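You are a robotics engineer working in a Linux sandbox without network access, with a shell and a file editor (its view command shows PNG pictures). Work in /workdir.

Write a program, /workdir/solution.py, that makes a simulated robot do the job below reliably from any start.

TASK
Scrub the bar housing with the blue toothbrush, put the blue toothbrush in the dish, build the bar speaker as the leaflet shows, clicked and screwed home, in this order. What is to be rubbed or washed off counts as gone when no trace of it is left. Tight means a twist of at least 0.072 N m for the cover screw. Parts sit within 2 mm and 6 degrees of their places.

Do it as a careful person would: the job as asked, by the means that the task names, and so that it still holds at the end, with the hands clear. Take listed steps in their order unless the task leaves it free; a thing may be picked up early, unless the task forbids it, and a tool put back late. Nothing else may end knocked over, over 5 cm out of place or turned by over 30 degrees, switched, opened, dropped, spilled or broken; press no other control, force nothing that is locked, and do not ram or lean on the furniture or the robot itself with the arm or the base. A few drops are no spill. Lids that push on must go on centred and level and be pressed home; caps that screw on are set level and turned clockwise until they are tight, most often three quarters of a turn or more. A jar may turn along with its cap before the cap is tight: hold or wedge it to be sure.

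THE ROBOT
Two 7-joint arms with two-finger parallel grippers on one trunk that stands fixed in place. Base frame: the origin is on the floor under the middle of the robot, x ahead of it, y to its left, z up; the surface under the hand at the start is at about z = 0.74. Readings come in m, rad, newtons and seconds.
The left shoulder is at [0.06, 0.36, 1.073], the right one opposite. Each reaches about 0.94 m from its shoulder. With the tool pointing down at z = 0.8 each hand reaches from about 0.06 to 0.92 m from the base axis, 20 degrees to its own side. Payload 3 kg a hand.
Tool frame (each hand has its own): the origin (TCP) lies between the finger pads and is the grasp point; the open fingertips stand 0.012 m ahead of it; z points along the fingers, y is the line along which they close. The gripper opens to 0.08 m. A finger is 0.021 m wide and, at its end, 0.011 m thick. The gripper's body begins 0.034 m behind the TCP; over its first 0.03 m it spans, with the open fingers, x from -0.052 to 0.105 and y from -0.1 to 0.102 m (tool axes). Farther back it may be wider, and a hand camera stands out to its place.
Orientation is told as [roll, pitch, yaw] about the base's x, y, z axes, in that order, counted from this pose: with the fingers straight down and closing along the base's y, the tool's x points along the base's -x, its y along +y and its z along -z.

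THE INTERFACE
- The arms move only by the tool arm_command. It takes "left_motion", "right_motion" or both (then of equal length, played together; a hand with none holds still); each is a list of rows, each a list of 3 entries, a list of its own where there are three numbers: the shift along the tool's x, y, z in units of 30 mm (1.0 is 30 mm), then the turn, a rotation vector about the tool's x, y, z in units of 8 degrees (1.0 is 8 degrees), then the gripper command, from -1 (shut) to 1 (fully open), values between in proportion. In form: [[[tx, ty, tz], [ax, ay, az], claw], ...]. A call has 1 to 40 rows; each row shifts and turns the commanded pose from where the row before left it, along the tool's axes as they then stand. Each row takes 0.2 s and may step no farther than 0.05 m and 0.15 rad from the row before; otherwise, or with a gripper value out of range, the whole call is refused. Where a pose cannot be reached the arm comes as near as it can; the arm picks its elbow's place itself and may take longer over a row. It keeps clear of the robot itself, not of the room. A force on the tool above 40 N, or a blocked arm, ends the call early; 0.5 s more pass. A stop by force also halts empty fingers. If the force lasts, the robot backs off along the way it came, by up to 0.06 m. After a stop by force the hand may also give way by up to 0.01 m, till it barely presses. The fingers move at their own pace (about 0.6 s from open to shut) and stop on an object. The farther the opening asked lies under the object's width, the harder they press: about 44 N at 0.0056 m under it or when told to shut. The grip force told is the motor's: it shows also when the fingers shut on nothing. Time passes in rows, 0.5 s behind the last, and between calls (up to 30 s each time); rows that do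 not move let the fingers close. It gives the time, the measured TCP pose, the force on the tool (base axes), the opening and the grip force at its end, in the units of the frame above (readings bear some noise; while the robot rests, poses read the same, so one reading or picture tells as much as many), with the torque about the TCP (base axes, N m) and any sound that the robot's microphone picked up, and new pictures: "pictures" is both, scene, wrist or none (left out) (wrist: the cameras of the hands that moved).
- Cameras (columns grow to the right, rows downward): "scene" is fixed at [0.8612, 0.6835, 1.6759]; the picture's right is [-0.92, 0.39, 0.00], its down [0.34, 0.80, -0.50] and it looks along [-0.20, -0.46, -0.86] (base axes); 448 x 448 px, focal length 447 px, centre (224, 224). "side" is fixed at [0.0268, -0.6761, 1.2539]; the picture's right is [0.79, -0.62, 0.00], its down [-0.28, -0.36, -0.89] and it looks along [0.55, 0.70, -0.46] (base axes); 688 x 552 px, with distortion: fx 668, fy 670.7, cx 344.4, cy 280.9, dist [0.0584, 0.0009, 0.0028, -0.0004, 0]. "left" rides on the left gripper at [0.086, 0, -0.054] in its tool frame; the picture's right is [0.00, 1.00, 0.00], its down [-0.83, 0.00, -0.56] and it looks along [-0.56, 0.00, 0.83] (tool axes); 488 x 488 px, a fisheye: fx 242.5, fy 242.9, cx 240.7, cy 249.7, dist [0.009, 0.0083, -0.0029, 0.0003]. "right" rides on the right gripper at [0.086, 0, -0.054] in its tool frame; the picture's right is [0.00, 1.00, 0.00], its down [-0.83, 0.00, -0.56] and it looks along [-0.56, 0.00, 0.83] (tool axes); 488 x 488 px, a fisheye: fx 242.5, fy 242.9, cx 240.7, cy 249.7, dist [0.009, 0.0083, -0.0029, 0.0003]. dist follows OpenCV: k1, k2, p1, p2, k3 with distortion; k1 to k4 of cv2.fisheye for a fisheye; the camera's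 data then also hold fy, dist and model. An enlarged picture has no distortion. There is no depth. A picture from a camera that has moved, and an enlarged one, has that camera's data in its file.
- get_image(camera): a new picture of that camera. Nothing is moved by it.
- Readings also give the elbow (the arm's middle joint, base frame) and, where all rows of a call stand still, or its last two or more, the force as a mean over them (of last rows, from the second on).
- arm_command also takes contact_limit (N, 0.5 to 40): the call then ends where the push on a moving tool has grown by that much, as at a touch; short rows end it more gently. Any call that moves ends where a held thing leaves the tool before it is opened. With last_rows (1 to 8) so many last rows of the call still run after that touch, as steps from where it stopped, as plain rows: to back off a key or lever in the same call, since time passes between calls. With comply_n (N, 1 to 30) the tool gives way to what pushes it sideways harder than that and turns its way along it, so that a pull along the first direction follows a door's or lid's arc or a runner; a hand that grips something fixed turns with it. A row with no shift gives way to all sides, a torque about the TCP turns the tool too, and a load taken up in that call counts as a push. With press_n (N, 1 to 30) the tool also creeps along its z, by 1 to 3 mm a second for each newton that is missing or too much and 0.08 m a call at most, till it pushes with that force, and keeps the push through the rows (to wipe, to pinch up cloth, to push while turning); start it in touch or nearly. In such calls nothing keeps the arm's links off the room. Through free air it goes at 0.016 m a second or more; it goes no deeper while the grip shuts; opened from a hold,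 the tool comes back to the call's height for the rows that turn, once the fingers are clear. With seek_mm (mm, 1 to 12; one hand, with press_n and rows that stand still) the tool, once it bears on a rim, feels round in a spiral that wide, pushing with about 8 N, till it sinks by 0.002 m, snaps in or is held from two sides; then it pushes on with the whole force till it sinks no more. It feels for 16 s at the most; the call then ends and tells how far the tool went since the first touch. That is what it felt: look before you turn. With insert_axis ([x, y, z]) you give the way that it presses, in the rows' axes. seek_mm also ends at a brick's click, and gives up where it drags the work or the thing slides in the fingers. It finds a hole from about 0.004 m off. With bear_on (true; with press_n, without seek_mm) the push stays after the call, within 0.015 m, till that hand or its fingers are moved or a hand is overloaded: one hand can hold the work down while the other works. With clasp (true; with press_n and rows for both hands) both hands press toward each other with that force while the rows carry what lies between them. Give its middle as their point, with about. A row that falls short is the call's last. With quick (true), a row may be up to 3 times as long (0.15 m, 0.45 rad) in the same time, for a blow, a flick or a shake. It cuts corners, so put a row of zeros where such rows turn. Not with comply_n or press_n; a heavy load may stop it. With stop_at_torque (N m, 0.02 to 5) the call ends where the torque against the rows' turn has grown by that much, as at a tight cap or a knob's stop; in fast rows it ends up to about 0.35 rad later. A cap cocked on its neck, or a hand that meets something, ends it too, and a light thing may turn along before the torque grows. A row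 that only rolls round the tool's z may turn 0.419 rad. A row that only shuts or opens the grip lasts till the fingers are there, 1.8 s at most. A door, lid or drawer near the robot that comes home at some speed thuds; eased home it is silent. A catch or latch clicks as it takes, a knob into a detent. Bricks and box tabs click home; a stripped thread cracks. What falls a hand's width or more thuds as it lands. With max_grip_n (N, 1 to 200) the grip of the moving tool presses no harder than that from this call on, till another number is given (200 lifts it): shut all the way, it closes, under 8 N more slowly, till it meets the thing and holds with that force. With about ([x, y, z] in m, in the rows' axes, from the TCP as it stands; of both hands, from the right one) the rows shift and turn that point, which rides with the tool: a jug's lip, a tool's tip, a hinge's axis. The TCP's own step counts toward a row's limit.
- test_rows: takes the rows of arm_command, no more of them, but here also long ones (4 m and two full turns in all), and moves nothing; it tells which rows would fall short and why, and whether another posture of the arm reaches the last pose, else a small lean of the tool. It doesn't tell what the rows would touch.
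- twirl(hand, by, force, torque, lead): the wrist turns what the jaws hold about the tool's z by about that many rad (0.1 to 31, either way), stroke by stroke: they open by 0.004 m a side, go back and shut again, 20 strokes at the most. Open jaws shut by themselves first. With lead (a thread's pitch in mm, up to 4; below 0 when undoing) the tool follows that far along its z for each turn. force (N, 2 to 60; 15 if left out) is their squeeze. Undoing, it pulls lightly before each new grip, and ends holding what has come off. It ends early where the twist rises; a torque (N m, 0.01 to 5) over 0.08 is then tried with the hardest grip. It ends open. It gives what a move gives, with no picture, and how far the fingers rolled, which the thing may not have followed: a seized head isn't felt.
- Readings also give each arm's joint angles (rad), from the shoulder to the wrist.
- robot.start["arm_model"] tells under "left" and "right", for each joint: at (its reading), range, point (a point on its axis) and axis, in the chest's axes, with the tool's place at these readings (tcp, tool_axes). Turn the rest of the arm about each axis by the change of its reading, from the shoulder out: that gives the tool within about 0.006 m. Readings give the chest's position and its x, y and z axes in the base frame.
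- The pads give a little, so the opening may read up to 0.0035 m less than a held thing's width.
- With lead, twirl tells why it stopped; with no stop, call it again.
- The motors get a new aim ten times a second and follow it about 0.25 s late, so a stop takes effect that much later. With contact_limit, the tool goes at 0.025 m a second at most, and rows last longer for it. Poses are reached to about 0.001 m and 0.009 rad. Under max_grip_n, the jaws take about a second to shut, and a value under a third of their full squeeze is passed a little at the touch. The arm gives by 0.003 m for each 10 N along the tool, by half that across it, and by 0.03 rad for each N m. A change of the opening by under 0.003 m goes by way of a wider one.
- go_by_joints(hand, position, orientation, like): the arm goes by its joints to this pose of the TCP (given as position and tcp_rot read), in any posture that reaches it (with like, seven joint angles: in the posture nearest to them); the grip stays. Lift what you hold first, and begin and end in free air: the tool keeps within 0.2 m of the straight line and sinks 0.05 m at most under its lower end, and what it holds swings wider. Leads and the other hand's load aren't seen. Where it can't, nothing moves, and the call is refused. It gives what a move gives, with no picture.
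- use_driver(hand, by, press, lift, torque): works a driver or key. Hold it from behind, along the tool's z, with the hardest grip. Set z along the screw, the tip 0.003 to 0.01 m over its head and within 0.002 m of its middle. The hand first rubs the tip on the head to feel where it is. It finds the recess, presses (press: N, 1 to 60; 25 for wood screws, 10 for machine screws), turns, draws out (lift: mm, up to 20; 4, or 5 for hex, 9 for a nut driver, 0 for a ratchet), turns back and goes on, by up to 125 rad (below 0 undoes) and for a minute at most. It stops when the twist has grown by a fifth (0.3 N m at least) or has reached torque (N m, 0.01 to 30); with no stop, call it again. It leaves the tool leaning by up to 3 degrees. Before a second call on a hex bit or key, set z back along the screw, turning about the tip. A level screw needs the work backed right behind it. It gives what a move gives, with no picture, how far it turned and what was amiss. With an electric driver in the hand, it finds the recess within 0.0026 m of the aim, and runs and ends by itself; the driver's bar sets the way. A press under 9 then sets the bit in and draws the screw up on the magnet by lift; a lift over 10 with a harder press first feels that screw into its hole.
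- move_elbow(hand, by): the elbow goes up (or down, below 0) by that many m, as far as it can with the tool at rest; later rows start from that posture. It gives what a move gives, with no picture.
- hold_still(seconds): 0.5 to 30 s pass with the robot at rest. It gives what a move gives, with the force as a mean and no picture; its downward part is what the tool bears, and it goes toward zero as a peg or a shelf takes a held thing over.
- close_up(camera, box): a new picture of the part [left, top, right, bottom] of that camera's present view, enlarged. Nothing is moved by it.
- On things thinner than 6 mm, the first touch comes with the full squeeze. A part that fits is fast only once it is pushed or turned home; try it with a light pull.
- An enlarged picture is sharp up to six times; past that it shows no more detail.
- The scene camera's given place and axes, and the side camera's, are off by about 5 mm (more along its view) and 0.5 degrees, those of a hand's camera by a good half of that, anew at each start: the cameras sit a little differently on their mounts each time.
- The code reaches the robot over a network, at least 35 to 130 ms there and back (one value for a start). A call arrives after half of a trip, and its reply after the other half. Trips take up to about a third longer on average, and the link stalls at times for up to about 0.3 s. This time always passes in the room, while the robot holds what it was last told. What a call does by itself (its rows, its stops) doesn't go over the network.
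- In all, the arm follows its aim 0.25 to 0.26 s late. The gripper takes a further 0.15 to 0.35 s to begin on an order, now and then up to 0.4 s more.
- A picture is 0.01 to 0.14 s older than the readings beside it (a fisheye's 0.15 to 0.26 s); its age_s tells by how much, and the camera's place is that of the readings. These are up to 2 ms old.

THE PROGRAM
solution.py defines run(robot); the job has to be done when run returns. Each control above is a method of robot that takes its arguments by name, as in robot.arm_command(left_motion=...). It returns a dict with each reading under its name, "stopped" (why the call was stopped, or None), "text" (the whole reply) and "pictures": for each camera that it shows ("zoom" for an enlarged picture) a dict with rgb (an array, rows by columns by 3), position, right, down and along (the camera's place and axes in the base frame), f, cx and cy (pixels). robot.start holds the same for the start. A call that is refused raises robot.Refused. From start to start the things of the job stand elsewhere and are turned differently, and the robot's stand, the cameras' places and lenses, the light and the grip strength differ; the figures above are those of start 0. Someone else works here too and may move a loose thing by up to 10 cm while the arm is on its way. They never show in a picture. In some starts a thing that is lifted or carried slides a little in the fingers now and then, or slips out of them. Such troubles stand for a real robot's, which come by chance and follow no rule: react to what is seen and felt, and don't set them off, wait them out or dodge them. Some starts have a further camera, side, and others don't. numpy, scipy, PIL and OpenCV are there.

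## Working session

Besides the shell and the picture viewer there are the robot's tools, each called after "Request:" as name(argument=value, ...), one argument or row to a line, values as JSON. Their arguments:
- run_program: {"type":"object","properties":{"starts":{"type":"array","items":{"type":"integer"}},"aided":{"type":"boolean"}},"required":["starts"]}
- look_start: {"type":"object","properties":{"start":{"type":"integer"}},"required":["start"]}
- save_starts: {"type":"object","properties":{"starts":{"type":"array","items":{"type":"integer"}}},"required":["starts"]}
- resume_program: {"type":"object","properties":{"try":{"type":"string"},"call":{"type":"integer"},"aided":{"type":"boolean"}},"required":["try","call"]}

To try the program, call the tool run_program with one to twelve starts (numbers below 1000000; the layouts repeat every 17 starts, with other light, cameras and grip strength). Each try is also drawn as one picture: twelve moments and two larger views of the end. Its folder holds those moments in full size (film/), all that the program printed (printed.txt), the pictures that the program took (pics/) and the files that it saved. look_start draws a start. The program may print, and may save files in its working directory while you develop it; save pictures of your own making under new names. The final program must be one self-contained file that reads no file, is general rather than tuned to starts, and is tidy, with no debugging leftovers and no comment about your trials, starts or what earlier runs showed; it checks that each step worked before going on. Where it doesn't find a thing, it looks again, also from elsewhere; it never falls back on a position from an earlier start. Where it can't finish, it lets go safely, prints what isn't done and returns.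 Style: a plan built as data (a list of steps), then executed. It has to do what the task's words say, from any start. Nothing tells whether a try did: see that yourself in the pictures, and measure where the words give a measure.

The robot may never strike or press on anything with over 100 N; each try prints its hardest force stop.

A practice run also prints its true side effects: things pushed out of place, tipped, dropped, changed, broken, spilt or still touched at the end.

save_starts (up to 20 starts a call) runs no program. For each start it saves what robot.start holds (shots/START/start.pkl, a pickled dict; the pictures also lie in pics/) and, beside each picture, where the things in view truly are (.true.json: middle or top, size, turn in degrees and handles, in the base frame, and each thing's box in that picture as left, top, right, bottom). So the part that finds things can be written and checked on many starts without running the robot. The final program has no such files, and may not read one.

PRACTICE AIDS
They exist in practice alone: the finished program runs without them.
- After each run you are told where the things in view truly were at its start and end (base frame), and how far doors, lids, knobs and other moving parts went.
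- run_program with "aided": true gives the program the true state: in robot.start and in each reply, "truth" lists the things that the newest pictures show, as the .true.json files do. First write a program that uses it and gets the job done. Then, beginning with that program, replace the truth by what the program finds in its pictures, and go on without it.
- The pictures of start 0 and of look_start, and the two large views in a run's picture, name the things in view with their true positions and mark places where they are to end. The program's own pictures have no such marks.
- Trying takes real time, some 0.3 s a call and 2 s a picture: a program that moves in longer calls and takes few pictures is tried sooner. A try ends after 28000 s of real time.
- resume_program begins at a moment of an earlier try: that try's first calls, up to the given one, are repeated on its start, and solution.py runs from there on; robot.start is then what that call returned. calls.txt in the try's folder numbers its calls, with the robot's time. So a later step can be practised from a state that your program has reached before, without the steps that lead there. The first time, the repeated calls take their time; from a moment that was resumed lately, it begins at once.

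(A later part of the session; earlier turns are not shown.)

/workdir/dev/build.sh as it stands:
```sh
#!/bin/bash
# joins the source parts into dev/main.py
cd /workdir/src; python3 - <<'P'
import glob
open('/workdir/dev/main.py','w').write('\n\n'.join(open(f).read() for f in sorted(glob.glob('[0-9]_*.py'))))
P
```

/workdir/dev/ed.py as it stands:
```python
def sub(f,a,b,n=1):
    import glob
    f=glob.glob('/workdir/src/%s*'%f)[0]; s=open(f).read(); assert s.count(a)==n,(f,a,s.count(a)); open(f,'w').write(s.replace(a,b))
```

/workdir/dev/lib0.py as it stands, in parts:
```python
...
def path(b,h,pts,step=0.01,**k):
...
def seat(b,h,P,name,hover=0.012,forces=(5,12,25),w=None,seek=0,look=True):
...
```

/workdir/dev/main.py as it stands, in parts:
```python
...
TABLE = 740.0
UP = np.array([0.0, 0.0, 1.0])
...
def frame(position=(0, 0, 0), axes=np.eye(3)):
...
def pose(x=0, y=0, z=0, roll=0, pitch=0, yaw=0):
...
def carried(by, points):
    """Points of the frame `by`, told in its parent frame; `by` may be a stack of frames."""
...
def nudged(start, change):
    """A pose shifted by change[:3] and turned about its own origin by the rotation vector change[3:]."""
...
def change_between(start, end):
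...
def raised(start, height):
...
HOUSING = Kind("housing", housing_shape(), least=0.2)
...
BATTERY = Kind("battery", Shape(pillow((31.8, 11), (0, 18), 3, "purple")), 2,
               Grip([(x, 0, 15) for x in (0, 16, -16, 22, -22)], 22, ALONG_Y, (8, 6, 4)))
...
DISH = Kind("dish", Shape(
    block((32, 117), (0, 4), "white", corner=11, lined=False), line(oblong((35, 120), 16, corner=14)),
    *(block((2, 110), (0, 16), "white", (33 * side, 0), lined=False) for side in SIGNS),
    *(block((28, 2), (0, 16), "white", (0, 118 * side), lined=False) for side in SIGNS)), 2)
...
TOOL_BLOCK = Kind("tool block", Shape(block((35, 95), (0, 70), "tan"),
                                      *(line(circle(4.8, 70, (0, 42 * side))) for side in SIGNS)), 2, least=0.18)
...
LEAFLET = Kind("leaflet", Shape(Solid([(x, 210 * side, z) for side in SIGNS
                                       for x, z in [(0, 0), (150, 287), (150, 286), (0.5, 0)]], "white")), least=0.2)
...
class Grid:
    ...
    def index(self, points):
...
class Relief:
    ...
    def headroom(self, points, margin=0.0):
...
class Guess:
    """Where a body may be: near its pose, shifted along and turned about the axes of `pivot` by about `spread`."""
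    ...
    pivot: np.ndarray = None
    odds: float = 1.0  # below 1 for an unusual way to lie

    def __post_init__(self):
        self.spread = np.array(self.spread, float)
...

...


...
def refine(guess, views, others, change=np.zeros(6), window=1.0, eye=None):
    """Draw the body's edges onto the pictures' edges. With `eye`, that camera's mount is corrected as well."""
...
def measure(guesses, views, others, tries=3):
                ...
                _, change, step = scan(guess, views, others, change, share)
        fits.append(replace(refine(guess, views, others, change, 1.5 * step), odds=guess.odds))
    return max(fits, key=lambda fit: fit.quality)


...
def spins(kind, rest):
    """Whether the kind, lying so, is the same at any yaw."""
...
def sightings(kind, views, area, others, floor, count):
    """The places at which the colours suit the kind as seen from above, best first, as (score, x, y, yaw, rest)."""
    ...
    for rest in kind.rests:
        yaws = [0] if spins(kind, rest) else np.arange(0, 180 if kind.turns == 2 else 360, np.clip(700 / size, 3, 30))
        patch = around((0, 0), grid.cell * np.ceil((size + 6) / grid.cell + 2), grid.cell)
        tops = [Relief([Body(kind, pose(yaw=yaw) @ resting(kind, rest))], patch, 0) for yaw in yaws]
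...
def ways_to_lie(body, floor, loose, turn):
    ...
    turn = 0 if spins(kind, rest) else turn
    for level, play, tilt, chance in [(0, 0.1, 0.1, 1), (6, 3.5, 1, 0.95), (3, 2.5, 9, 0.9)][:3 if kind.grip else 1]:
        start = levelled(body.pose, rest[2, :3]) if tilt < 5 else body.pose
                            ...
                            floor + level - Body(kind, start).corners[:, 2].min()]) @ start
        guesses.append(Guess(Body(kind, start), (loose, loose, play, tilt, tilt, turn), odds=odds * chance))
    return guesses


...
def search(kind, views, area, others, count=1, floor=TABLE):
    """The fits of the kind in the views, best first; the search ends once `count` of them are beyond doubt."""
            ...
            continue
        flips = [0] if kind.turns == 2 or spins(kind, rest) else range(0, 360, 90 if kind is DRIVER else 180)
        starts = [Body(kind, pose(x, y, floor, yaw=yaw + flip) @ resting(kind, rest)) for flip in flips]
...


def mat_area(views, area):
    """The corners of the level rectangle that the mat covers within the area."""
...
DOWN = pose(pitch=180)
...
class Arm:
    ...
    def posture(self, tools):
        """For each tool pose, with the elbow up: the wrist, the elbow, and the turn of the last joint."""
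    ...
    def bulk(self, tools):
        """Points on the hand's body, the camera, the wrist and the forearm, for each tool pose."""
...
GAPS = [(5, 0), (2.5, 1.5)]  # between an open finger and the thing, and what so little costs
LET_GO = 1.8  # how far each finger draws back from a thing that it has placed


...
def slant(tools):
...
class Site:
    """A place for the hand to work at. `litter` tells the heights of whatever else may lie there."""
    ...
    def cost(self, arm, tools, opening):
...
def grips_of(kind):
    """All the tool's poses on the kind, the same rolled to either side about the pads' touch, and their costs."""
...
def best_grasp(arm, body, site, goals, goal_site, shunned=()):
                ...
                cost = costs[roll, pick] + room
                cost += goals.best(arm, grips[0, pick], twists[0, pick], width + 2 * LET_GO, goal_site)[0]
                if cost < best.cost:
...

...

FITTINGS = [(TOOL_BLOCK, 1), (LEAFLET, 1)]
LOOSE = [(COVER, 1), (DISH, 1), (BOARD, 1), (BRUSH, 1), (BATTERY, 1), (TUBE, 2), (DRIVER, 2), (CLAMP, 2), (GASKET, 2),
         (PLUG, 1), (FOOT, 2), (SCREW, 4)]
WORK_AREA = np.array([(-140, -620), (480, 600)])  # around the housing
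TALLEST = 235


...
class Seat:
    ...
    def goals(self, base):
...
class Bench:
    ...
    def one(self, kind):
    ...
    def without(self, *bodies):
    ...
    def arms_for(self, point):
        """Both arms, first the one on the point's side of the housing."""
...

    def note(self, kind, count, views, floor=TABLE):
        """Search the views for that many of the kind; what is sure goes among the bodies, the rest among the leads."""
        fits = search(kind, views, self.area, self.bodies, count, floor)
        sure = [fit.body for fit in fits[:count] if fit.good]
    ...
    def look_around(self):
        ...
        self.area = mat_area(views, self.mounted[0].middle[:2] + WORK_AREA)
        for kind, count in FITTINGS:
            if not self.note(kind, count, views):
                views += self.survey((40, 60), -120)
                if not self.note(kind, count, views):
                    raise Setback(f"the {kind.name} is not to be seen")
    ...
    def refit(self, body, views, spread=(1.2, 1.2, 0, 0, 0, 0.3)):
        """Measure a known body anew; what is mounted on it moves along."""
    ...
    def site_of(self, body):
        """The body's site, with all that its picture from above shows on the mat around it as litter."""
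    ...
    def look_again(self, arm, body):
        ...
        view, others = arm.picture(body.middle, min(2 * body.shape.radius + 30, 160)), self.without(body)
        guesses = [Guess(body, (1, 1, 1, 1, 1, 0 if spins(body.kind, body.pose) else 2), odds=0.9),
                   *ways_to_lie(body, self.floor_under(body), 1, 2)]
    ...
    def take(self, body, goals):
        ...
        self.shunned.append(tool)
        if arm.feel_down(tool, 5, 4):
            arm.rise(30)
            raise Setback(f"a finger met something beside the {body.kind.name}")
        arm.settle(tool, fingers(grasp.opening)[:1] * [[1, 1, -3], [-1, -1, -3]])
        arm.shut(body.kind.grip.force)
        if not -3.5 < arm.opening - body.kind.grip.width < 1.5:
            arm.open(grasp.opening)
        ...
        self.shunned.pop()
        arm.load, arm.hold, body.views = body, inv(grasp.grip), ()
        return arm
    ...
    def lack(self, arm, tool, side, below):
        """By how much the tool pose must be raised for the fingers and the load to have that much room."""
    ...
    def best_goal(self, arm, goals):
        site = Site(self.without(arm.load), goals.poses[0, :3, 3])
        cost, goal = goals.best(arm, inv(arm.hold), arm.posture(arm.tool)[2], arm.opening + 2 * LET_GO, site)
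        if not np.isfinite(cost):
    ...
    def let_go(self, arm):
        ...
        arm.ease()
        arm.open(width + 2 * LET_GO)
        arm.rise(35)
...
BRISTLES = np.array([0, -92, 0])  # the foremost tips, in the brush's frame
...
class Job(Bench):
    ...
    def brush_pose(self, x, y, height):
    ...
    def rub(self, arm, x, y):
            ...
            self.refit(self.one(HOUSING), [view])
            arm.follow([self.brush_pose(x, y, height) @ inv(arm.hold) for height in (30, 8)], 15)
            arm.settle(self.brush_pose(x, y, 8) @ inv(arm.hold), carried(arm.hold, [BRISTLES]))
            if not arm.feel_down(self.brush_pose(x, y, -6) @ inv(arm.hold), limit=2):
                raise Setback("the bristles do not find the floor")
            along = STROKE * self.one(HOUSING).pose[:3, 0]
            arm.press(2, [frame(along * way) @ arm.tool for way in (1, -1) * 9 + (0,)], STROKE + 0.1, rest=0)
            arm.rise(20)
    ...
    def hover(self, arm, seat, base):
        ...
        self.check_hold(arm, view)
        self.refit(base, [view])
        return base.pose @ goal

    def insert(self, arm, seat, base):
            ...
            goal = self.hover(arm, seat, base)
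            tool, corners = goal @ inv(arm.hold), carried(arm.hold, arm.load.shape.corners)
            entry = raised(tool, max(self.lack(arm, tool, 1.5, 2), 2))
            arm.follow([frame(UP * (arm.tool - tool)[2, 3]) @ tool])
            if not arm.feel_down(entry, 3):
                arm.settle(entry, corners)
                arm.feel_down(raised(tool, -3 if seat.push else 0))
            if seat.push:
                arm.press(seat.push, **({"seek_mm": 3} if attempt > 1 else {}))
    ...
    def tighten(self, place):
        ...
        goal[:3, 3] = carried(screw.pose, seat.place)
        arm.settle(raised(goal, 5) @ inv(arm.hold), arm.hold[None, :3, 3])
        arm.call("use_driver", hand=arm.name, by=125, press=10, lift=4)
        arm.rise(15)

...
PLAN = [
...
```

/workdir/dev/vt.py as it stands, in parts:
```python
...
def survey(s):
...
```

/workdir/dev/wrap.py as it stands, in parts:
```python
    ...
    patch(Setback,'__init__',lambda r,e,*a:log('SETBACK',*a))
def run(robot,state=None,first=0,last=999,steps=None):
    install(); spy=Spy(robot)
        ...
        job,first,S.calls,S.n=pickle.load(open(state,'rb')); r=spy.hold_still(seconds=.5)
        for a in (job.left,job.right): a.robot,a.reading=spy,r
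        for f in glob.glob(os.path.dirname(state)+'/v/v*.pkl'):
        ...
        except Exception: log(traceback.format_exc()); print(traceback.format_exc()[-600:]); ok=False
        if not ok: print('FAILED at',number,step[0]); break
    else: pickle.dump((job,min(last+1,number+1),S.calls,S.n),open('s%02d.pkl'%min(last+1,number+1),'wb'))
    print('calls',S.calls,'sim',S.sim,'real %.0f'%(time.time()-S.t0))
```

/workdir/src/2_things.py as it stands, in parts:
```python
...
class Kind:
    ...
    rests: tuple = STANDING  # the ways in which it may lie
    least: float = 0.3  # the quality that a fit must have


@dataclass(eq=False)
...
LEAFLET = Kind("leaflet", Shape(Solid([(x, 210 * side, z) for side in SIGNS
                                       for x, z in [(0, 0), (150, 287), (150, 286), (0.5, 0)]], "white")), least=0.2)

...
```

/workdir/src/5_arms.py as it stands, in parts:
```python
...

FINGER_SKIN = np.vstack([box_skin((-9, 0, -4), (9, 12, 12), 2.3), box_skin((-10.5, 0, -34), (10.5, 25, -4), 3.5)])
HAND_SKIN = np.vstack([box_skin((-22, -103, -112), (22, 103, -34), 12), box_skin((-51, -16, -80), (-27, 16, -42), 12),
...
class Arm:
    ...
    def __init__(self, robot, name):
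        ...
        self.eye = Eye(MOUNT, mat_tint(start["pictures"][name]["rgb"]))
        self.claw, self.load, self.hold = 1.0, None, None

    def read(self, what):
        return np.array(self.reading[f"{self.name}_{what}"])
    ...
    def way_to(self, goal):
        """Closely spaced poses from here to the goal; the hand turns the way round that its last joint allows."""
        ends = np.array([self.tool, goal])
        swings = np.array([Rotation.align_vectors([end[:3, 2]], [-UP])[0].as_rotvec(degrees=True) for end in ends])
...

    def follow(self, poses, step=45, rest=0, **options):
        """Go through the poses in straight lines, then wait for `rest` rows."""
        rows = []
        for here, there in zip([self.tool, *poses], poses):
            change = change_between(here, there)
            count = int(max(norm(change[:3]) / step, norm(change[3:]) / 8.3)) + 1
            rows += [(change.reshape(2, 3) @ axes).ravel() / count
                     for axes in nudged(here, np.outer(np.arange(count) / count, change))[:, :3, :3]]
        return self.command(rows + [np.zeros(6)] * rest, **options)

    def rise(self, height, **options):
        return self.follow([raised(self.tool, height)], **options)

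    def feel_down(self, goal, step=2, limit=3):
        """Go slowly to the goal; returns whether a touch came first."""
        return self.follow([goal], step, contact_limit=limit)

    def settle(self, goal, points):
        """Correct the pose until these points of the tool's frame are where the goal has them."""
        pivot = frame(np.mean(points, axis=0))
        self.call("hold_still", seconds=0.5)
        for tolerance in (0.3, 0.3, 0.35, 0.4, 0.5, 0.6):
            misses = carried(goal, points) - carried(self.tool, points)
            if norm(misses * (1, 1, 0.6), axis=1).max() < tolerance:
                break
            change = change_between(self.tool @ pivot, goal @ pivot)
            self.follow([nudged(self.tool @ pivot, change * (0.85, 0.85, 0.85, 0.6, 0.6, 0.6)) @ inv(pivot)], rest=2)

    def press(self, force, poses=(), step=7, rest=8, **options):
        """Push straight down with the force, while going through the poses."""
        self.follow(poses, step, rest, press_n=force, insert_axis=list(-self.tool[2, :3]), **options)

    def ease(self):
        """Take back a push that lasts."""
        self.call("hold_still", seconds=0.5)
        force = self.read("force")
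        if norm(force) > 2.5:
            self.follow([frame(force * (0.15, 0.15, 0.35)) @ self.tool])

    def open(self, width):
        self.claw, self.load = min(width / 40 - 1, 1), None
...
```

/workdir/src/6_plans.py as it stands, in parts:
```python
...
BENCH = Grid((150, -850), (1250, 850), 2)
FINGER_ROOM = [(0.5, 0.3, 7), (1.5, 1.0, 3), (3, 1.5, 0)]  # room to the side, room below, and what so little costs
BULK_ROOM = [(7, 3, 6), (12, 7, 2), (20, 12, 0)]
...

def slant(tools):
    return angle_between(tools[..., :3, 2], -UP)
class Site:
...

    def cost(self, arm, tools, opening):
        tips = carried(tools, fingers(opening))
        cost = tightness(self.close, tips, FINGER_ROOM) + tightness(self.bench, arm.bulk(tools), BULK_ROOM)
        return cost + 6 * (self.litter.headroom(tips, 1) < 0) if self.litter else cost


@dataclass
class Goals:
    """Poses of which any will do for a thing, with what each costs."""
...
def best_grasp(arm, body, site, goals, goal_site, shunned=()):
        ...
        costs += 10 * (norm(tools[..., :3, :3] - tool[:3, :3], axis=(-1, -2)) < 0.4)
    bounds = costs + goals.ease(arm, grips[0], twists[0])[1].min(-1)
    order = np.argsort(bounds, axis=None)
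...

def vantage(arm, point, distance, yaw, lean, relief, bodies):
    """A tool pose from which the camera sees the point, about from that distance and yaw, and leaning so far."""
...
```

```bash
cd /workdir
python3 - <<'E'
import sys; sys.path.insert(0,'dev')
from ed import sub
sub('5','''        self.claw, self.load, self.hold = 1.0, None, None
''','''        self.claw, self.load, self.hold = 1.0, None, None
        self.aim = self.tool  # the pose that the arm is told to hold; it follows in steps of 1 mm and half a degree
''')
sub('5','ends = np.array([self.tool, goal])','ends = np.array([self.aim, goal])')
s=open('src/5_arms.py').read()
a=s.index('    def follow('); b=s.index('    def open(')
s=s[:a]+'''    def follow(self, poses, step=45, rest=0, **options):
        """Go through the poses in straight lines, then wait for `rest` rows; returns whether a touch came first."""
        rows, poses = [], [self.aim, *poses]
        for here, there in zip(poses, poses[1:]):
            change = change_between(here, there)
            count = int(max(norm(change[:3]) / step, norm(change[3:]) / 8.3)) + 1
            rows += [(change.reshape(2, 3) @ axes).ravel() / count
                     for axes in nudged(here, np.outer(np.arange(count) / count, change))[:, :3, :3]]
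        try:
            touched = self.command(rows + [np.zeros(6)] * rest, **options)
        finally:
            self.aim = self.tool
        miss = change_between(poses[-1], self.tool)
        if not touched and "press_n" not in options and norm(miss[3:]) < 0.8:
            trust = 0.5 if norm(poses[-1][:3, 3] - poses[0][:3, 3]) < 30 and norm(miss[:3]) < 2.5 else 0.85
            self.aim = frame(trust * miss[:3]) @ poses[-1]
        return touched

    def rise(self, height):
        self.follow([raised(self.aim, height)])

    def feel_down(self, goal, step=2, limit=3):
        """Go slowly to the goal; returns whether a touch came first."""
        return self.follow([goal], step, contact_limit=limit)

    def line_up(self, goal, point):
        """Go over the goal at the present height; returns the goal, shifted so that this point of the tool's frame
        gets to its place although the hand is turned a little otherwise than it is told."""
        self.follow([raised(goal, self.aim[2, 3] - goal[2, 3])], rest=1)
        return frame((goal - self.tool)[:3, :3] @ point) @ goal

    def press(self, force, poses=(), step=7, rest=8, **options):
        """Push straight down with the force, while going through the poses."""
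        self.follow(poses, step, rest, press_n=force, insert_axis=list(-self.tool[2, :3]), **options)

    def ease(self):
        """Take back a push that lasts."""
        self.call("hold_still", seconds=0.5)
        force = self.read("force")
        if norm(force) > 2.5:
            self.follow([frame(force * (0.15, 0.15, 0.35)) @ self.aim])
            self.aim = self.tool

'''+s[b:]
open('src/5_arms.py','w').write(s)
sub('5','box_skin((-9, 0, -4), (9, 12, 12), 2.3)','box_skin((-9, 0, -4), (9, 11.5, 12), 2.3)')
sub('6','LET_GO = 1.8  # how far each finger draws back from a thing that it has placed\n','')
sub('6','width + 2 * LET_GO, goal_site','width, goal_site')
sub('7','arm.opening + 2 * LET_GO, site','arm.load.kind.grip.width, site')
sub('7','arm.open(width + 2 * LET_GO)','arm.open(width + 3.5)')
sub('7','''        arm.settle(tool, fingers(grasp.opening)[:1] * [[1, 1, -3], [-1, -1, -3]])
        arm.shut''','''        if norm(arm.tool[:3, 3] - tool[:3, 3]) > 1.2:
            arm.follow([tool])
        off = change_between(np.eye(4), inv(arm.tool) @ tool) * (1, 0, 1, 0, 1, 0)
        arm.shut''')
sub('7','= body, inv(grasp.grip), ()','= body, nudged(np.eye(4), off) @ inv(grasp.grip), ()')
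sub('8','''            arm.follow([self.brush_pose(x, y, height) @ inv(arm.hold) for height in (30, 8)], 15)
            arm.settle(self.brush_pose(x, y, 8) @ inv(arm.hold), carried(arm.hold, [BRISTLES]))
            if not arm.feel_down(self.brush_pose(x, y, -6) @ inv(arm.hold), limit=2):''','''            tool = arm.line_up(self.brush_pose(x, y, 0) @ inv(arm.hold), carried(arm.hold, BRISTLES))
            if arm.feel_down(raised(tool, 6), 5) or not arm.feel_down(raised(tool, -6), limit=2):''')
sub('8','frame(along * way) @ arm.tool','frame(along * way) @ arm.aim')
sub('8','''            tool, corners = goal @ inv(arm.hold), carried(arm.hold, arm.load.shape.corners)
            entry = raised(tool, max(self.lack(arm, tool, 1.5, 2), 2))
            arm.follow([frame(UP * (arm.tool - tool)[2, 3]) @ tool])
            if not arm.feel_down(entry, 3):
                arm.settle(entry, corners)
                arm.feel_down(raised(tool, -3 if seat.push else 0))
''','''            tool = arm.line_up(goal @ inv(arm.hold), arm.hold[:3, 3])
            if not arm.feel_down(raised(tool, max(self.lack(arm, tool, 1.5, 2), 2)), 3):
                arm.feel_down(raised(tool, -3 if seat.push else 0))
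''')
sub('8','''        arm.settle(raised(goal, 5) @ inv(arm.hold), arm.hold[None, :3, 3])
        arm.call("use_driver", hand=arm.name, by=125, press=10, lift=4)
''','''        arm.follow([arm.line_up(raised(goal, 5) @ inv(arm.hold), arm.hold[:3, 3])], rest=1)
        arm.call("use_driver", hand=arm.name, by=125, press=10, lift=4)
        arm.aim = arm.tool
''')
sub('8','''        self.refit(base, [view])
        return base.pose @ goal''','''        if not self.refit(base, [view]) and base.kind is DISH:
            raise Setback("the dish is no longer where it was seen")
        return base.pose @ goal''')
# leaflet
sub('2','''    least: float = 0.3  # the quality that a fit must have
''','''    least: float = 0.3  # the quality that a fit must have
    swing: float = None  # the most that it is turned, if it always faces the robot
''')
sub('2','"white")), least=0.2)','"white")), least=0.2, swing=25)')
sub('4','''        yaws = [0] if spins(kind, rest) else np.arange(0, 180 if kind.turns == 2 else 360, np.clip(700 / size, 3, 30))
''','''        span = (-kind.swing, kind.swing) if kind.swing else (0, 180 if kind.turns == 2 else 360)
        yaws = [0] if spins(kind, rest) else np.arange(*span, np.clip(700 / size, 3, 30))
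''')
sub('4','flips = [0] if kind.turns == 2 or spins(kind, rest) else','flips = [0] if kind.turns == 2 or kind.swing or spins(kind, rest) else')
sub('7','fits = search(kind, views, self.area, self.bodies, count, floor)','fits = search(kind, views, self.area + [(0, 0), (120 * (kind is LEAFLET), 0)], self.bodies, count, floor)')
E
bash dev/build.sh; cat > /tmp/t5.py <<'E'
import sys; sys.path.insert(0,'/workdir/dev')
from vt import *
cv2.setNumThreads(1)
for s in map(int,sys.argv[1:]):
    vs,truth,H=survey(s); area=mat_area(vs,H[:2]+WORK_AREA); t=time.time()
    a=area+[(0,0),(120,0)]
    print(s,(area-H[:2]).ravel().round(),[(round(x[0],2),round(x[1]-H[0]),round(x[2]-H[1]),round(x[3])) for x in sightings(LEAFLET,vs,a,[],TABLE,3)],*['%s e%.2f c%.2f q%.2f'%((xyz(f.body.pose)-np.r_[H[:2],0,0,0,0])[[0,1,5]].round(),f.edges,f.colour,f.quality) for f in search(LEAFLET,vs,a,[])],'%.0fs'%(time.time()-t))
E
export OMP_NUM_THREADS=1; python3 /tmp/t5.py 0 1 2 3 4 5 6 7 8 > /tmp/o1 & python3 /tmp/t5.py 9 10 11 12 13 14 15 16 > /tmp/o2; wait; cat /tmp/o1 /tmp/o2 | sed 's/np.float[0-9]*//g' | tr -s ' '
```

```text
0 [-118. -617. 462. 541.] [((0.88), 387, -6, 5), ((0.83), -82, 374, -1), ((0.52), -82, 179, -1)] [337. -5. 7.] e0.74 c0.76 q0.62 3s
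1 [-118. -617. 462. 538.] [((0.98), 413, 3, -1), ((0.94), -82, 374, -1), ((0.76), -82, 179, -1)] [365. 8. -0.] e0.66 c0.79 q0.57 2s
2 [-118. -617. 462. 538.] [((0.83), 387, -24, 5), ((0.7), -82, 383, -1), ((0.51), -82, -413, -1)] [338. -30. 5.] e0.54 c0.80 q0.46 2s
3 [-121. -617. 459. 541.] [((0.84), 393, -77, -1), ((0.71), -85, 383, -1), ((0.57), -85, -404, -1)] [339. -80. -1.] e0.52 c0.84 q0.46 1s
4 [-121. -617. 468. 544.] [((0.92), -85, 374, -1), ((0.87), 393, -42, 5), ((0.79), -85, -386, -1)] [341. -38. 5.] e0.57 c0.84 q0.51 [-59. 297. 1.] e0.20 c0.18 q0.08 1s
5 [-115. -617. 462. 538.] [((0.92), 407, 3, 2), ((0.88), -88, 374, -1), ((0.63), -88, 179, -1)] [354. 4. 3.] e0.79 c0.75 q0.65 1s
6 [-118. -617. 462. 541.] [((0.93), -82, 374, -1), ((0.83), 378, -77, -1), ((0.75), -82, 179, -1)] [319. -74. 2.] e0.71 c0.81 q0.62 [-77. 311. 4.] e0.20 c0.50 q0.13 1s
7 [-124. -617. 462. 550.] [((0.86), -88, 374, -1), ((0.82), 451, 100, -1), ((0.57), 451, -95, -1)] [326. 84. -0.] e0.77 c0.70 q0.61 [-75. 315. 3.] e0.21 c0.50 q0.14 2s
8 [-118. -617. 462. 541.] [((0.92), -82, 374, -1), ((0.88), 396, 11, -4), ((0.73), -82, 179, -1)] [340. 17. -3.] e0.79 c0.73 q0.64 [-60. 297. 1.] e0.22 c0.16 q0.09 1s
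9 [-118. -617. 462. 541.] [((0.96), 422, 20, -4), ((0.9), -82, 374, -1), ((0.61), -82, 179, -1)] [371. 29. -3.] e0.57 c0.77 q0.48 3s
10 [-124. -617. 459. 547.] [((0.91), 398, 11, 2), ((0.83), -79, 374, -1), ((0.7), -88, 188, -1)] [347. 13. 4.] e0.54 c0.78 q0.46 2s
11 [-121. -617. 459. 544.] [((0.72), -85, 374, -1), ((0.65), 384, 82, -1), ((0.55), 286, -103, -1)] [333. 85. -1.] e0.62 c0.82 q0.52 [-82. 309. 3.] e0.20 c0.49 q0.13 2s
12 [-124. -617. 462. 550.] [((0.9), -88, 374, -1), ((0.88), 398, 11, 2), ((0.64), -88, -386, -1)] [344. 7. 4.] e0.73 c0.64 q0.55 [-111. 307. 7.] e0.13 c0.00 q0.04 1s
13 [-118. -617. 456. 547.] [((0.9), 413, 11, -4), ((0.8), -82, 383, -1), ((0.49), 422, 197, -1)] [361. 20. -5.] e0.57 c0.69 q0.45 1s
14 [-115. -617. 462. 541.] [((0.88), 390, 11, -1), ((0.72), -88, 383, -1), ((0.56), -88, -386, -1)] [340. 9. 1.] e0.89 c0.77 q0.74 1s
15 [-121. -617. 462. 544.] [((0.9), 401, -42, -4), ((0.71), -85, 374, -1), ((0.53), 410, 162, -1)] [349. -37. -4.] e0.72 c0.80 q0.62 1s
16 [-121. -617. 462. 541.] [((0.92), -85, 374, -1), ((0.9), 384, -42, -1), ((0.7), -85, 179, -1)] [329. -41. -2.] e0.73 c0.80 q0.63 [-71. 287. 5.] e0.18 c0.20 q0.08 2s
```

```bash
cd /workdir; python3 - <<'E'
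import sys; sys.path.insert(0,'dev')
from ed import sub
sub('7','''FITTINGS = [(TOOL_BLOCK, 1), (LEAFLET, 1)]
''','')
sub('7','''WORK_AREA = np.array([(-140, -620), (480, 600)])  # around the housing
''','''WORK_AREA = np.array([(-140, -620), (480, 600)])  # around the housing
BACKGROUND = np.array([(200, -400), (600, 400)])
''')
sub('7','def note(self, kind, count, views, floor=TABLE):','def note(self, kind, count, views, area=None, floor=TABLE):')
sub('7','self.area + [(0, 0), (120 * (kind is LEAFLET), 0)], self.bodies','self.area if area is None else area, self.bodies')
sub('7','''        for kind, count in FITTINGS:
            if not self.note(kind, count, views):
                views += self.survey((40, 60), -120)
                if not self.note(kind, count, views):''','''        for kind, area in [(TOOL_BLOCK, self.area), (LEAFLET, self.mounted[0].middle[:2] + BACKGROUND)]:
            if not self.note(kind, 1, views, area):
                views += self.survey((40, 60), -120)
                if not self.note(kind, 1, views, area):''')
s=open('dev/wrap.py').read()
s=s.replace("for a in (job.left,job.right): a.robot,a.reading=spy,r","for a in (job.left,job.right): a.robot,a.reading=spy,r; a.aim=a.tool")
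s=s.replace("if not ok: print('FAILED at',number,step[0]); break","if not ok:\n            print('FAILED at',number,step[0])\n            if job.left.load or job.right.load or number==0 or not go_on: break")
s=s.replace("steps=None):","steps=None,go_on=False):")
open('dev/wrap.py','w').write(s)
E
bash dev/build.sh; cat > solution.py <<'E'
import sys; sys.path.insert(0,'/workdir/dev')
import wrap
def run(robot): wrap.run(robot,steps=[0,*range(3,14)])
E
```

```text
(no output)
```

Request:
run_program(
  starts=[0],
  aided=true,
)

```text
start 0: the program ran to its end; ended at 196 s after 73 calls; force stops 0; side effects: bar cell is still touched; picture: runs/041_start0/film.png
truly, at the start (base frame, m): blue toothbrush middle [0.76, 0.229, 0.758], turned -90.0 degrees; bar housing middle [0.515, 0.07, 0.764], turned -90.0 degrees; bar dish top [0.775, -0.015, 0.744], turned -90.0 degrees; bar cover middle [0.659, 0.106, 0.754], turned -90.0 degrees; driver gasket middle [0.484, 0.463, 0.752], turned -92.0 degrees; bar driver middle [0.666, 0.408, 0.753], turned 30.0 degrees; bass tube middle [0.628, 0.512, 0.755], turned -124.0 degrees; driver gasket middle [0.48, 0.369, 0.752], turned -90.0 degrees; bar driver middle [0.724, 0.572, 0.753], turned 50.0 degrees; bass tube middle [0.783, 0.385, 0.755], turned 30.0 degrees; bar battery middle [0.553, -0.242, 0.749], turned -18.0 degrees; main board middle [0.446, -0.249, 0.754], turned 166.0 degrees; driver clamp middle [0.423, 0.151, 0.751], turned -94.0 degrees; rubber foot middle [0.526, -0.362, 0.747], turned -3.0 degrees; driver clamp middle [0.887, 0.376, 0.751], turned -130.0 degrees; rubber foot middle [0.481, -0.375, 0.747], turned -113.0 degrees
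truly, at the end (base frame, m): blue toothbrush middle [0.76, 0.229, 0.758], turned -90.0 degrees; bar housing middle [0.515, 0.07, 0.764], turned -90.0 degrees; bar dish top [0.775, -0.015, 0.744], turned -90.0 degrees; bar cover middle [0.659, 0.106, 0.754], turned -90.0 degrees; driver gasket middle [0.484, 0.463, 0.752], turned -92.0 degrees; bar driver middle [0.666, 0.408, 0.753], turned 30.0 degrees; bass tube middle [0.628, 0.512, 0.755], turned -124.0 degrees; driver gasket middle [0.48, 0.369, 0.752], turned -90.0 degrees; bar driver middle [0.724, 0.572, 0.753], turned 50.0 degrees; bass tube middle [0.783, 0.385, 0.755], turned 30.0 degrees; bar battery middle [0.554, -0.242, 0.749], turned -18.0 degrees; main board middle [0.446, -0.249, 0.754], turned 166.0 degrees; driver clamp middle [0.423, 0.151, 0.751], turned -94.0 degrees; rubber foot middle [0.526, -0.362, 0.747], turned -3.0 degrees; driver clamp middle [0.887, 0.376, 0.751], turned -130.0 degrees; rubber foot middle [0.481, -0.375, 0.747], turned -113.0 degrees
fit the battery: the battery cannot be set down as it is held
fit the battery: the battery cannot be set down as it is held
fit the battery: the battery cannot be set down as it is held
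fit the battery: the battery cannot be set down as it is held
fit the battery: the battery cannot be set down as it is held
FAILED at 3 fit the battery
calls 73 sim 195.6 real 292
```

```bash
cd /workdir; dev/lgm 041 3 3 | head -16; cat > /tmp/t1.py <<'E'
import sys; sys.path.insert(0,'/workdir/dev')
import wrap; from wrap import *
job,n,c,_=pickle.load(open('/workdir/runs/041_start0/s03.pkl','rb'))
b=job.one(BATTERY); H=job.one(HOUSING); seat=PLAN[3][2]; goals=seat.goals(H); site=Site(job.without(b),goals.poses[0,:3,3])
grips,costs=grips_of(BATTERY); arm=job.right
tools=goals.poses[0]@grips[0]; c=site.cost(arm,tools,22)+costs[0]+slant(tools)/12
for k in np.argsort(c)[:12]: print(xyz(raised(grips[0,k]@DOWN,TABLE)),c[k],[site.close.headroom(carried(tools[k],fingers(22)),m) for m in (0,.5,1.5,3)])
E
OMP_NUM_THREADS=1 python3 /tmp/t1.py | sed 's/np.float[0-9]*//g'
```

```text
 61 129 234 STEP 3 fit the battery
 62 165 254 . arm l 24 [346.4 648.1 313.8] [0.1 0. 0.3] F [-0.6 -0.4 -0.4] o79.9 
 63 168 257 . arm r 15 [ 568.9 -187.8 94.1] [ 0.1 24.1 74.8] F [0.4 1. 0.7] o79.8 
 65 170 260 pic v021 right
 65 170 260 search battery | [ 553.2 -241.8 -1.2 0. 0. 72. ] e0.75 c0.97 q0.70 v021
 65 170 271 grasp battery right [-16. -0. 21. 0. -0. 180.] open 32 cost 9.5
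 66 183 279 . arm r 1 [ 568.9 -188.1 94.3] [ 0. 24. 75.] F [-0.5 0.1 -0.4] o31.6 
 67 188 284 . arm r 24 [ 545.9 -256.3 60.5] [ 0.1 0.1 -108. ] F [-0.4 -0.5 0.1] o31.6 
 69 190 286 pic v022 right
 69 190 287 fit battery [ 553.2 -242. -1.1 -0. 0.8 72. ] d [-0. -0.1 0.1 -0.8 0.2 -0. ] e0.72 c0.96 o0.95 n1388 v021 v022
 70 192 288 . arm r 1 [ 548.7 -255.8 49.8] [ 0. -0.9 -107.9] F [-0.3 -0.8 0.4] o31.6 
 71 193 289 . arm r 6 conta=4 [ 548.9 -256.8 19.1] [ 0. -0.8 -107.9] F [-0.2 0.4 0.2] o31.6 
 72 194 290 . arm r 1 [ 548.9 -256.7 19. ] [ 0. -0.8 -107.9] F [-0.3 -0.2 0.2] o20.7 
 73 196 292 SETBACK the battery cannot be set down as it is held
 73 196 292 SETBACK the battery cannot be set down as it is held
 73 196 292 SETBACK the battery cannot be set down as it is held
[16.  0. 21.  0. -0.  0.] 8.803905075969356 [(0.49983305130581357), (0.49946684036831357), (-4.099223292158058), (-9.698100245283058)]
[-16.   0.  21.   0.  -0.   0.] 8.803905075969356 [(0.49984380574551324), (0.49947759480801324), (-4.09909441303364), (-9.302029438258955)]
[-16.  -0.  21.   0.  -0. 180.] 8.803905075969356 [(0.49984380574551324), (0.49947759480801324), (-4.09909441303364), (-9.302029438258955)]
[ 16.  -0.  21.   0.  -0. 180.] 8.803905075969356 [(0.49983305130581357), (0.49946684036831357), (-4.099223292158058), (-9.698100245283058)]
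[-22.   0.  21.   0.  -0.   0.] 9.103905075969354 [(0.4998239867770735), (0.4994577758395735), (-4.099176056283909), (-9.698114044565159)]
[ 22.  -0.  21.   0.  -0. 180.] 9.103905075969354 [(0.4998512920230951), (0.4994850810855951), (-4.099080613751539), (-4.099934316813574)]
[-22.  -0.  21.   0.  -0. 180.] 9.103905075969354 [(0.4998239867770735), (0.4994577758395735), (-4.099176056283909), (-9.698114044565159)]
[22.  0. 21.  0. -0.  0.] 9.103905075969354 [(0.4998512920230951), (0.4994850810855951), (-4.099080613751539), (-4.099934316813574)]
[-19.5   0.   21.    0.   -0.  180. ] 9.569530075969356 [(0.49985701839102603), (0.49949080745352603), (-4.099081200388127), (-9.698019188669377)]
[ 19.5  -0.   21.    0.   -0.  180. ] 9.569530075969356 [(0.49987929556539257), (0.49951308462789257), (-4.099175469647321), (-9.69762596580415)]
[-19.5   0.   21.    0.   -0.    0. ] 9.569530075969356 [(0.49985701839102603), (0.49949080745352603), (-4.099081200388127), (-9.698019188669377)]
[19.5  0.  21.   0.  -0.   0. ] 9.569530075969356 [(0.49987929556539257), (0.49951308462789257), (-4.099175469647321), (-9.69762596580415)]
```

```bash
cd /workdir; python3 - <<'E'
import sys; sys.path.insert(0,'dev')
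from ed import sub
s=open('src/6_plans.py').read()
a=s.index('FINGER_ROOM ='); b=s.index('def slant(')
s=s[:a]+'''FINGER_ROOM = dict(sides=[(0.5, 7), (1.5, 3), (3, 0)], least=0, enough=2.5)
BULK_ROOM = dict(sides=[(7, 6), (12, 2), (20, 0)], least=3, enough=10)
GAPS = [(5, 0), (2.5, 1.5)]  # between an open finger and the thing, and what so little costs


def tightness(relief, points, sides, least, enough):
    """The cost of the room beside and below each set of points; infinite where there is less than the least below."""
    rooms = np.array([relief.headroom(points, side) for side, _ in sides])
    costs = 4 * (np.maximum(enough - rooms, 0) / (enough - least)) ** 2 + [[cost] for _, cost in sides]
    return np.where(rooms > least, costs, np.inf).min(0)


'''+s[b:]
a=s.index('    def cost(self, arm, tools, opening):'); b=s.index('@dataclass\nclass Goals')
s=s[:a]+'''    def cost(self, arm, tools, opening):
        tips = carried(tools, fingers(opening))
        cost = tightness(self.close, tips, **FINGER_ROOM) + tightness(self.bench, arm.bulk(tools), **BULK_ROOM)
        return cost + 6 * (self.litter.headroom(tips, 1) < 0) if self.litter else cost


'''+s[b:]
a=s.index('    bounds = costs + goals.ease'); b=s.index('def vantage(')
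s=s[:a]+'''    goal_costs, goal_known = goals.ease(arm, grips[0], twists[0])[1].min(-1), np.zeros(costs.shape[1], bool)
    gaps = np.zeros(costs.shape)
    for _ in range(200):  # the costs are too low at first, and are made exact for the best that are left
        totals = costs + goal_costs
        rolls, picks = np.unravel_index(np.argsort(totals, axis=None)[:60], totals.shape)
        best = rolls[0], picks[0]
        if not np.isfinite(totals[best]):
            break
        if gaps[best] and goal_known[picks[0]]:
            return Grasp(grips[best], grips[0, picks[0]], width + 2 * gaps[best], totals[best])
        fresh = rolls[gaps[rolls, picks] == 0], picks[gaps[rolls, picks] == 0]
        for pick in np.setdiff1d(picks[gaps[rolls, picks] > 0], np.flatnonzero(goal_known)):
            goal_costs[pick] = goals.best(arm, grips[0, pick], twists[0, pick], width, goal_site)[0]
            goal_known[pick] = True
        if len(fresh[0]):
            rooms = np.array([site.cost(arm, tools[fresh], width + 2 * gap) + cost for gap, cost in GAPS])
            costs[fresh] += rooms.min(0)
            gaps[fresh] = np.array(GAPS)[rooms.argmin(0), 0]
    return None


'''+s[b:]
open('src/6_plans.py','w').write(s)
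sub('7','''        cost, goal = goals.best(arm, inv(arm.hold), arm.posture(arm.tool)[2], arm.load.kind.grip.width, site)
        if not np.isfinite(cost):
            raise Setback(f"the {arm.load.kind.name} cannot be set down as it is held")
        return goal
''','''        for ease in (0, 3):
            grip, width = inv(arm.hold) @ pose(z=-ease), arm.load.kind.grip.width - ease
            cost, goal = goals.best(arm, grip, arm.posture(arm.tool)[2], width, site)
            if np.isfinite(cost):
                return goal
        raise Setback(f"the {arm.load.kind.name} cannot be set down as it is held")
''')
sub('7','''        if arm.feel_down(tool, 5, 4):
            arm.rise(30)
            raise Setback(f"a finger met something beside the {body.kind.name}")
        if norm(arm.tool[:3, 3] - tool[:3, 3]) > 1.2:
            arm.follow([tool])
''','''        touched = arm.feel_down(tool, 5, 4)
        if touched and (arm.tool - tool)[2, 3] > 2:
            arm.rise(30)
            raise Setback(f"a finger met something beside the {body.kind.name}")
        if not touched and norm(arm.tool[:3, 3] - tool[:3, 3]) > 1.0:
            arm.follow([tool])
''')
sub('4','''    odds: float = 1.0  # below 1 for an unusual way to lie
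''','''    odds: float = 1.0  # below 1 for an unusual way to lie
    floor: float = 0.0  # no corner can be lower
''')
sub('4','''        fits.append(replace(refine(guess, views, others, change, 1.5 * step), odds=guess.odds))
''','''        fit = refine(guess, views, others, change, 1.5 * step)
        sunk = max(guess.floor - fit.body.corners[:, 2].min(), 0)
        fits.append(replace(fit, odds=guess.odds / (1 + (sunk / 2) ** 2)))
''')
sub('4','''    for level, play, tilt, chance in [(0, 0.1, 0.1, 1), (6, 3.5, 1, 0.95), (3, 2.5, 9, 0.9)][:3 if kind.grip else 1]:''',
'''    for level, play, tilt, chance in [(0, 0.1, 0.1, 1), (9, 3, 0.7, 0.93), (2, 2, 9, 0.88)][:3 if kind.grip else 1]:''')
sub('4','''guesses.append(Guess(Body(kind, start), (loose, loose, play, tilt, tilt, turn), odds=odds * chance))''',
'''guesses.append(Guess(Body(kind, start), (loose, loose, play, tilt, tilt, turn), None, odds * chance,
                             floor + (level > 5) * 5))''')
sub('7','0 if spins(body.kind, body.pose) else 2), odds=0.9),','0 if spins(body.kind, body.pose) else 2), None, 0.88, TABLE),')
E
bash dev/build.sh; cat > /tmp/t1.py <<'E'
import sys; sys.path.insert(0,'/workdir/dev')
import wrap; from wrap import *
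job,n,c,_=pickle.load(open('/workdir/runs/041_start0/s03.pkl','rb'))
H=job.one(HOUSING)
for name,act,seat in PLAN[3:21]:
    b=[x for x in job.without(*job.mounted) if x.kind is seat.kind][0]
    goals=seat.goals(job.one(seat.base)); t=time.time()
    site,gs=job.site_of(b), Site(job.without(b), goals.poses[0, :3, 3]); t1=time.time()-t
    for arm in job.arms_for(b.middle):
        g=best_grasp(arm,b,site,goals,gs)
        if g: break
    print(b.kind.name,xyz(b.pose),arm.name,*(['none'] if g is None else [xyz(raised(g.approach@DOWN,TABLE)),'open %.0f cost %.1f'%(g.opening,g.cost)]),'%.1f %.1fs'%(t1,time.time()-t))
    b.pose=raised(goals.poses[0],-seat.drop); job.mounted.append(b)
E
cat > /tmp/pre.py <<'E'
E
sed -i 's/^H=job.one(HOUSING)$/H=job.one(HOUSING)/' /tmp/t1.py; OMP_NUM_THREADS=1 python3 /tmp/t1.py
```

```text
battery [ 553.  -241.9   -0.    -0.    -0.    72.2] right [-16.  -0.  23.   0.  -0. 180.] open 32 cost 10.5 0.6 3.8s
gasket [484.1 463.4  10.6  -0.5  -0.    0. ] left [ -0.    0.   12.8   0.   -0.  -60. ] open 68 cost 0.5 0.7 1.6s
gasket [480.2 369.2  10.1   0.1  -0.1  -0. ] left [ -0.    0.   12.8   0.   -0.  -60. ] open 68 cost 0.5 0.3 1.0s
main board [ 446.4 -248.9    7.5    9.3    2.  -103.9] right [-9.1 16.5 20.3  0.  -0.  90. ] open 26 cost 3.1 0.4 0.7s
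driver [724.4 572.    1.2   0.1  -0.3 -40.2] left [-0.  -0.  26.8  0.  -0.  30. ] open 46 cost 0.5 0.4 0.7s
driver [ 666.9  408.2    1.3   -0.    -0.  -149.7] left [  0.   -0.   26.8   0.   -0.  150. ] open 46 cost 1.0 0.4 0.9s
blue plug [ 612.9 -159.7   -0.    -0.    -0.   137.1] right [  0.   -0.   21.4   0.   -0.  180. ] open 32 cost 0.2 0.5 0.8s
clamp [886.3 375.9   1.9   0.2   0.4 139.7] left [ 2.2 -0.  26.5 15.  -0.  90. ] open 26 cost 10.9 0.3 0.9s
clamp [417.7 151.4   1.8  -0.3  16.5  -3.7] left [ -2.2 -18.5  26.5  15.   -0.  -90. ] open 26 cost 12.0 0.3 2.1s
bass tube [628.4 511.7   0.   -0.   -0.    0. ] left [ -0.   0.  31.   0.  -0. -60.] open 33 cost 0.2 0.2 1.3s
bass tube [783.  384.9   0.   -0.    0.   -0. ] left [ -0.   0.  31.  -0.  -0. -45.] open 33 cost 0.0 0.2 2.0s
cover [658.7 105.9   0.1   0.1  -0.  179.5] left [-0.  -0.  24.3  0.  -0.  90. ] open 66 cost 0.2 0.3 0.5s
rubber foot [ 480.  -374.2   -0.     0.    -0.    -0. ] right [ -0.   0.  19.  -0.  -0. -45.] open 28 cost 0.2 0.3 1.6s
rubber foot [ 525.3 -360.8   -0.    -0.    -0.     0. ] right [ -0.   0.  19.  -0.  -0. -45.] open 28 cost 0.2 0.2 1.0s
screw [ 529.7 -408.9   -0.    -0.    -0.     0. ] right [ -2.5   2.5  20.8  -0.   -0.  -45. ] open 19 cost 0.8 0.2 0.9s
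screw [ 519.7 -316.     0.     0.     0.     0. ] right [ -3.    1.8  20.8  -0.    0.  -30. ] open 19 cost 0.9 0.2 0.7s
screw [ 509.8 -209.    -0.    -0.     0.    -0. ] right [ 2.5  2.5 20.8  0.   0.  45. ] open 19 cost 3.4 0.2 0.7s
screw [ 670.6 -128.5   -0.     0.     0.     0. ] right [  1.3  -2.3  23.6   0.  -20.  -60. ] open 19 cost 11.7 0.2 9.5s
```

```bash
cd /workdir; cat > dev/go <<'E'
#!/bin/bash
# go "wrap.run arguments": writes the dev stub ; go RUN STEP "more args": resume stub, prints try and call
bash /workdir/dev/build.sh
if [ $# -ge 2 ]; then d=$(ls -d /workdir/runs/$1*); f=$d/s$(printf %02d $2).pkl; a="state='$f',$3"
python3 -c "
import sys; sys.path.insert(0,'/workdir/dev'); import wrap,pickle; print('$(basename $d)','call',pickle.load(open('$f','rb'))[2])"
else a="$1"; python3 -c "import sys; sys.path.insert(0,'/workdir/dev'); import wrap"; fi
printf "import sys; sys.path.insert(0,'/workdir/dev')\nimport wrap\ndef run(robot): wrap.run(robot,$a)\n" > /workdir/solution.py
E
chmod +x dev/go; dev/go 041 3 "last=13"
```

```text
041_start0 call 61
```

Request:
resume_program(
  try="041_start0",
  call=61,
  aided=true,
)

```text
start 0: the program ran to its end; ended at 213 s after 48 calls; force stops 0; side effects: bar gasket0 is still touched; picture: runs/042_start0/film.png
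truly, at the start (base frame, m): blue toothbrush middle [0.76, 0.229, 0.758], turned -90.0 degrees; bar housing middle [0.515, 0.07, 0.764], turned -90.0 degrees; bar dish top [0.775, -0.015, 0.744], turned -90.0 degrees; bar cover middle [0.659, 0.106, 0.754], turned -90.0 degrees; driver gasket middle [0.484, 0.463, 0.752], turned -92.0 degrees; bar driver middle [0.666, 0.408, 0.753], turned 30.0 degrees; bass tube middle [0.628, 0.512, 0.755], turned -124.0 degrees; driver gasket middle [0.48, 0.369, 0.752], turned -90.0 degrees; bar driver middle [0.724, 0.572, 0.753], turned 50.0 degrees; bass tube middle [0.783, 0.385, 0.755], turned 30.0 degrees; bar battery middle [0.553, -0.242, 0.749], turned -18.0 degrees; main board middle [0.446, -0.249, 0.754], turned 166.0 degrees; driver clamp middle [0.423, 0.151, 0.751], turned -94.0 degrees; rubber foot middle [0.526, -0.362, 0.747], turned -3.0 degrees; driver clamp middle [0.887, 0.376, 0.751], turned -130.0 degrees; rubber foot middle [0.481, -0.375, 0.747], turned -113.0 degrees
truly, at the end (base frame, m): blue toothbrush middle [0.76, 0.229, 0.758], turned -90.0 degrees; bar housing middle [0.514, 0.068, 0.764], turned -90.0 degrees; bar dish top [0.775, -0.015, 0.744], turned -90.0 degrees; bar cover middle [0.659, 0.106, 0.754], turned -90.0 degrees; driver gasket middle [0.514, 0.187, 0.775], turned -122.0 degrees; bar driver middle [0.666, 0.408, 0.753], turned 30.0 degrees; bass tube middle [0.628, 0.512, 0.755], turned -124.0 degrees; driver gasket middle [0.48, 0.369, 0.752], turned -90.0 degrees; bar driver middle [0.724, 0.572, 0.753], turned 50.0 degrees; bass tube middle [0.783, 0.385, 0.755], turned 30.0 degrees; bar battery middle [0.514, 0.125, 0.762], turned 90.0 degrees; main board middle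 [0.446, -0.249, 0.754], turned 166.0 degrees; driver clamp middle [0.423, 0.151, 0.751], turned -94.0 degrees; rubber foot middle [0.526, -0.362, 0.747], turned -3.0 degrees; driver clamp middle [0.887, 0.376, 0.751], turned -130.0 degrees; rubber foot middle [0.481, -0.375, 0.747], turned -113.0 degrees
fit the gasket: the gasket cannot be set down as it is held
fit the gasket: the gasket cannot be set down as it is held
fit the gasket: the gasket cannot be set down as it is held
fit the gasket: the gasket cannot be set down as it is held
fit the gasket: the gasket cannot be set down as it is held
FAILED at 4 fit the gasket
calls 109 sim 213.0 real 186
```

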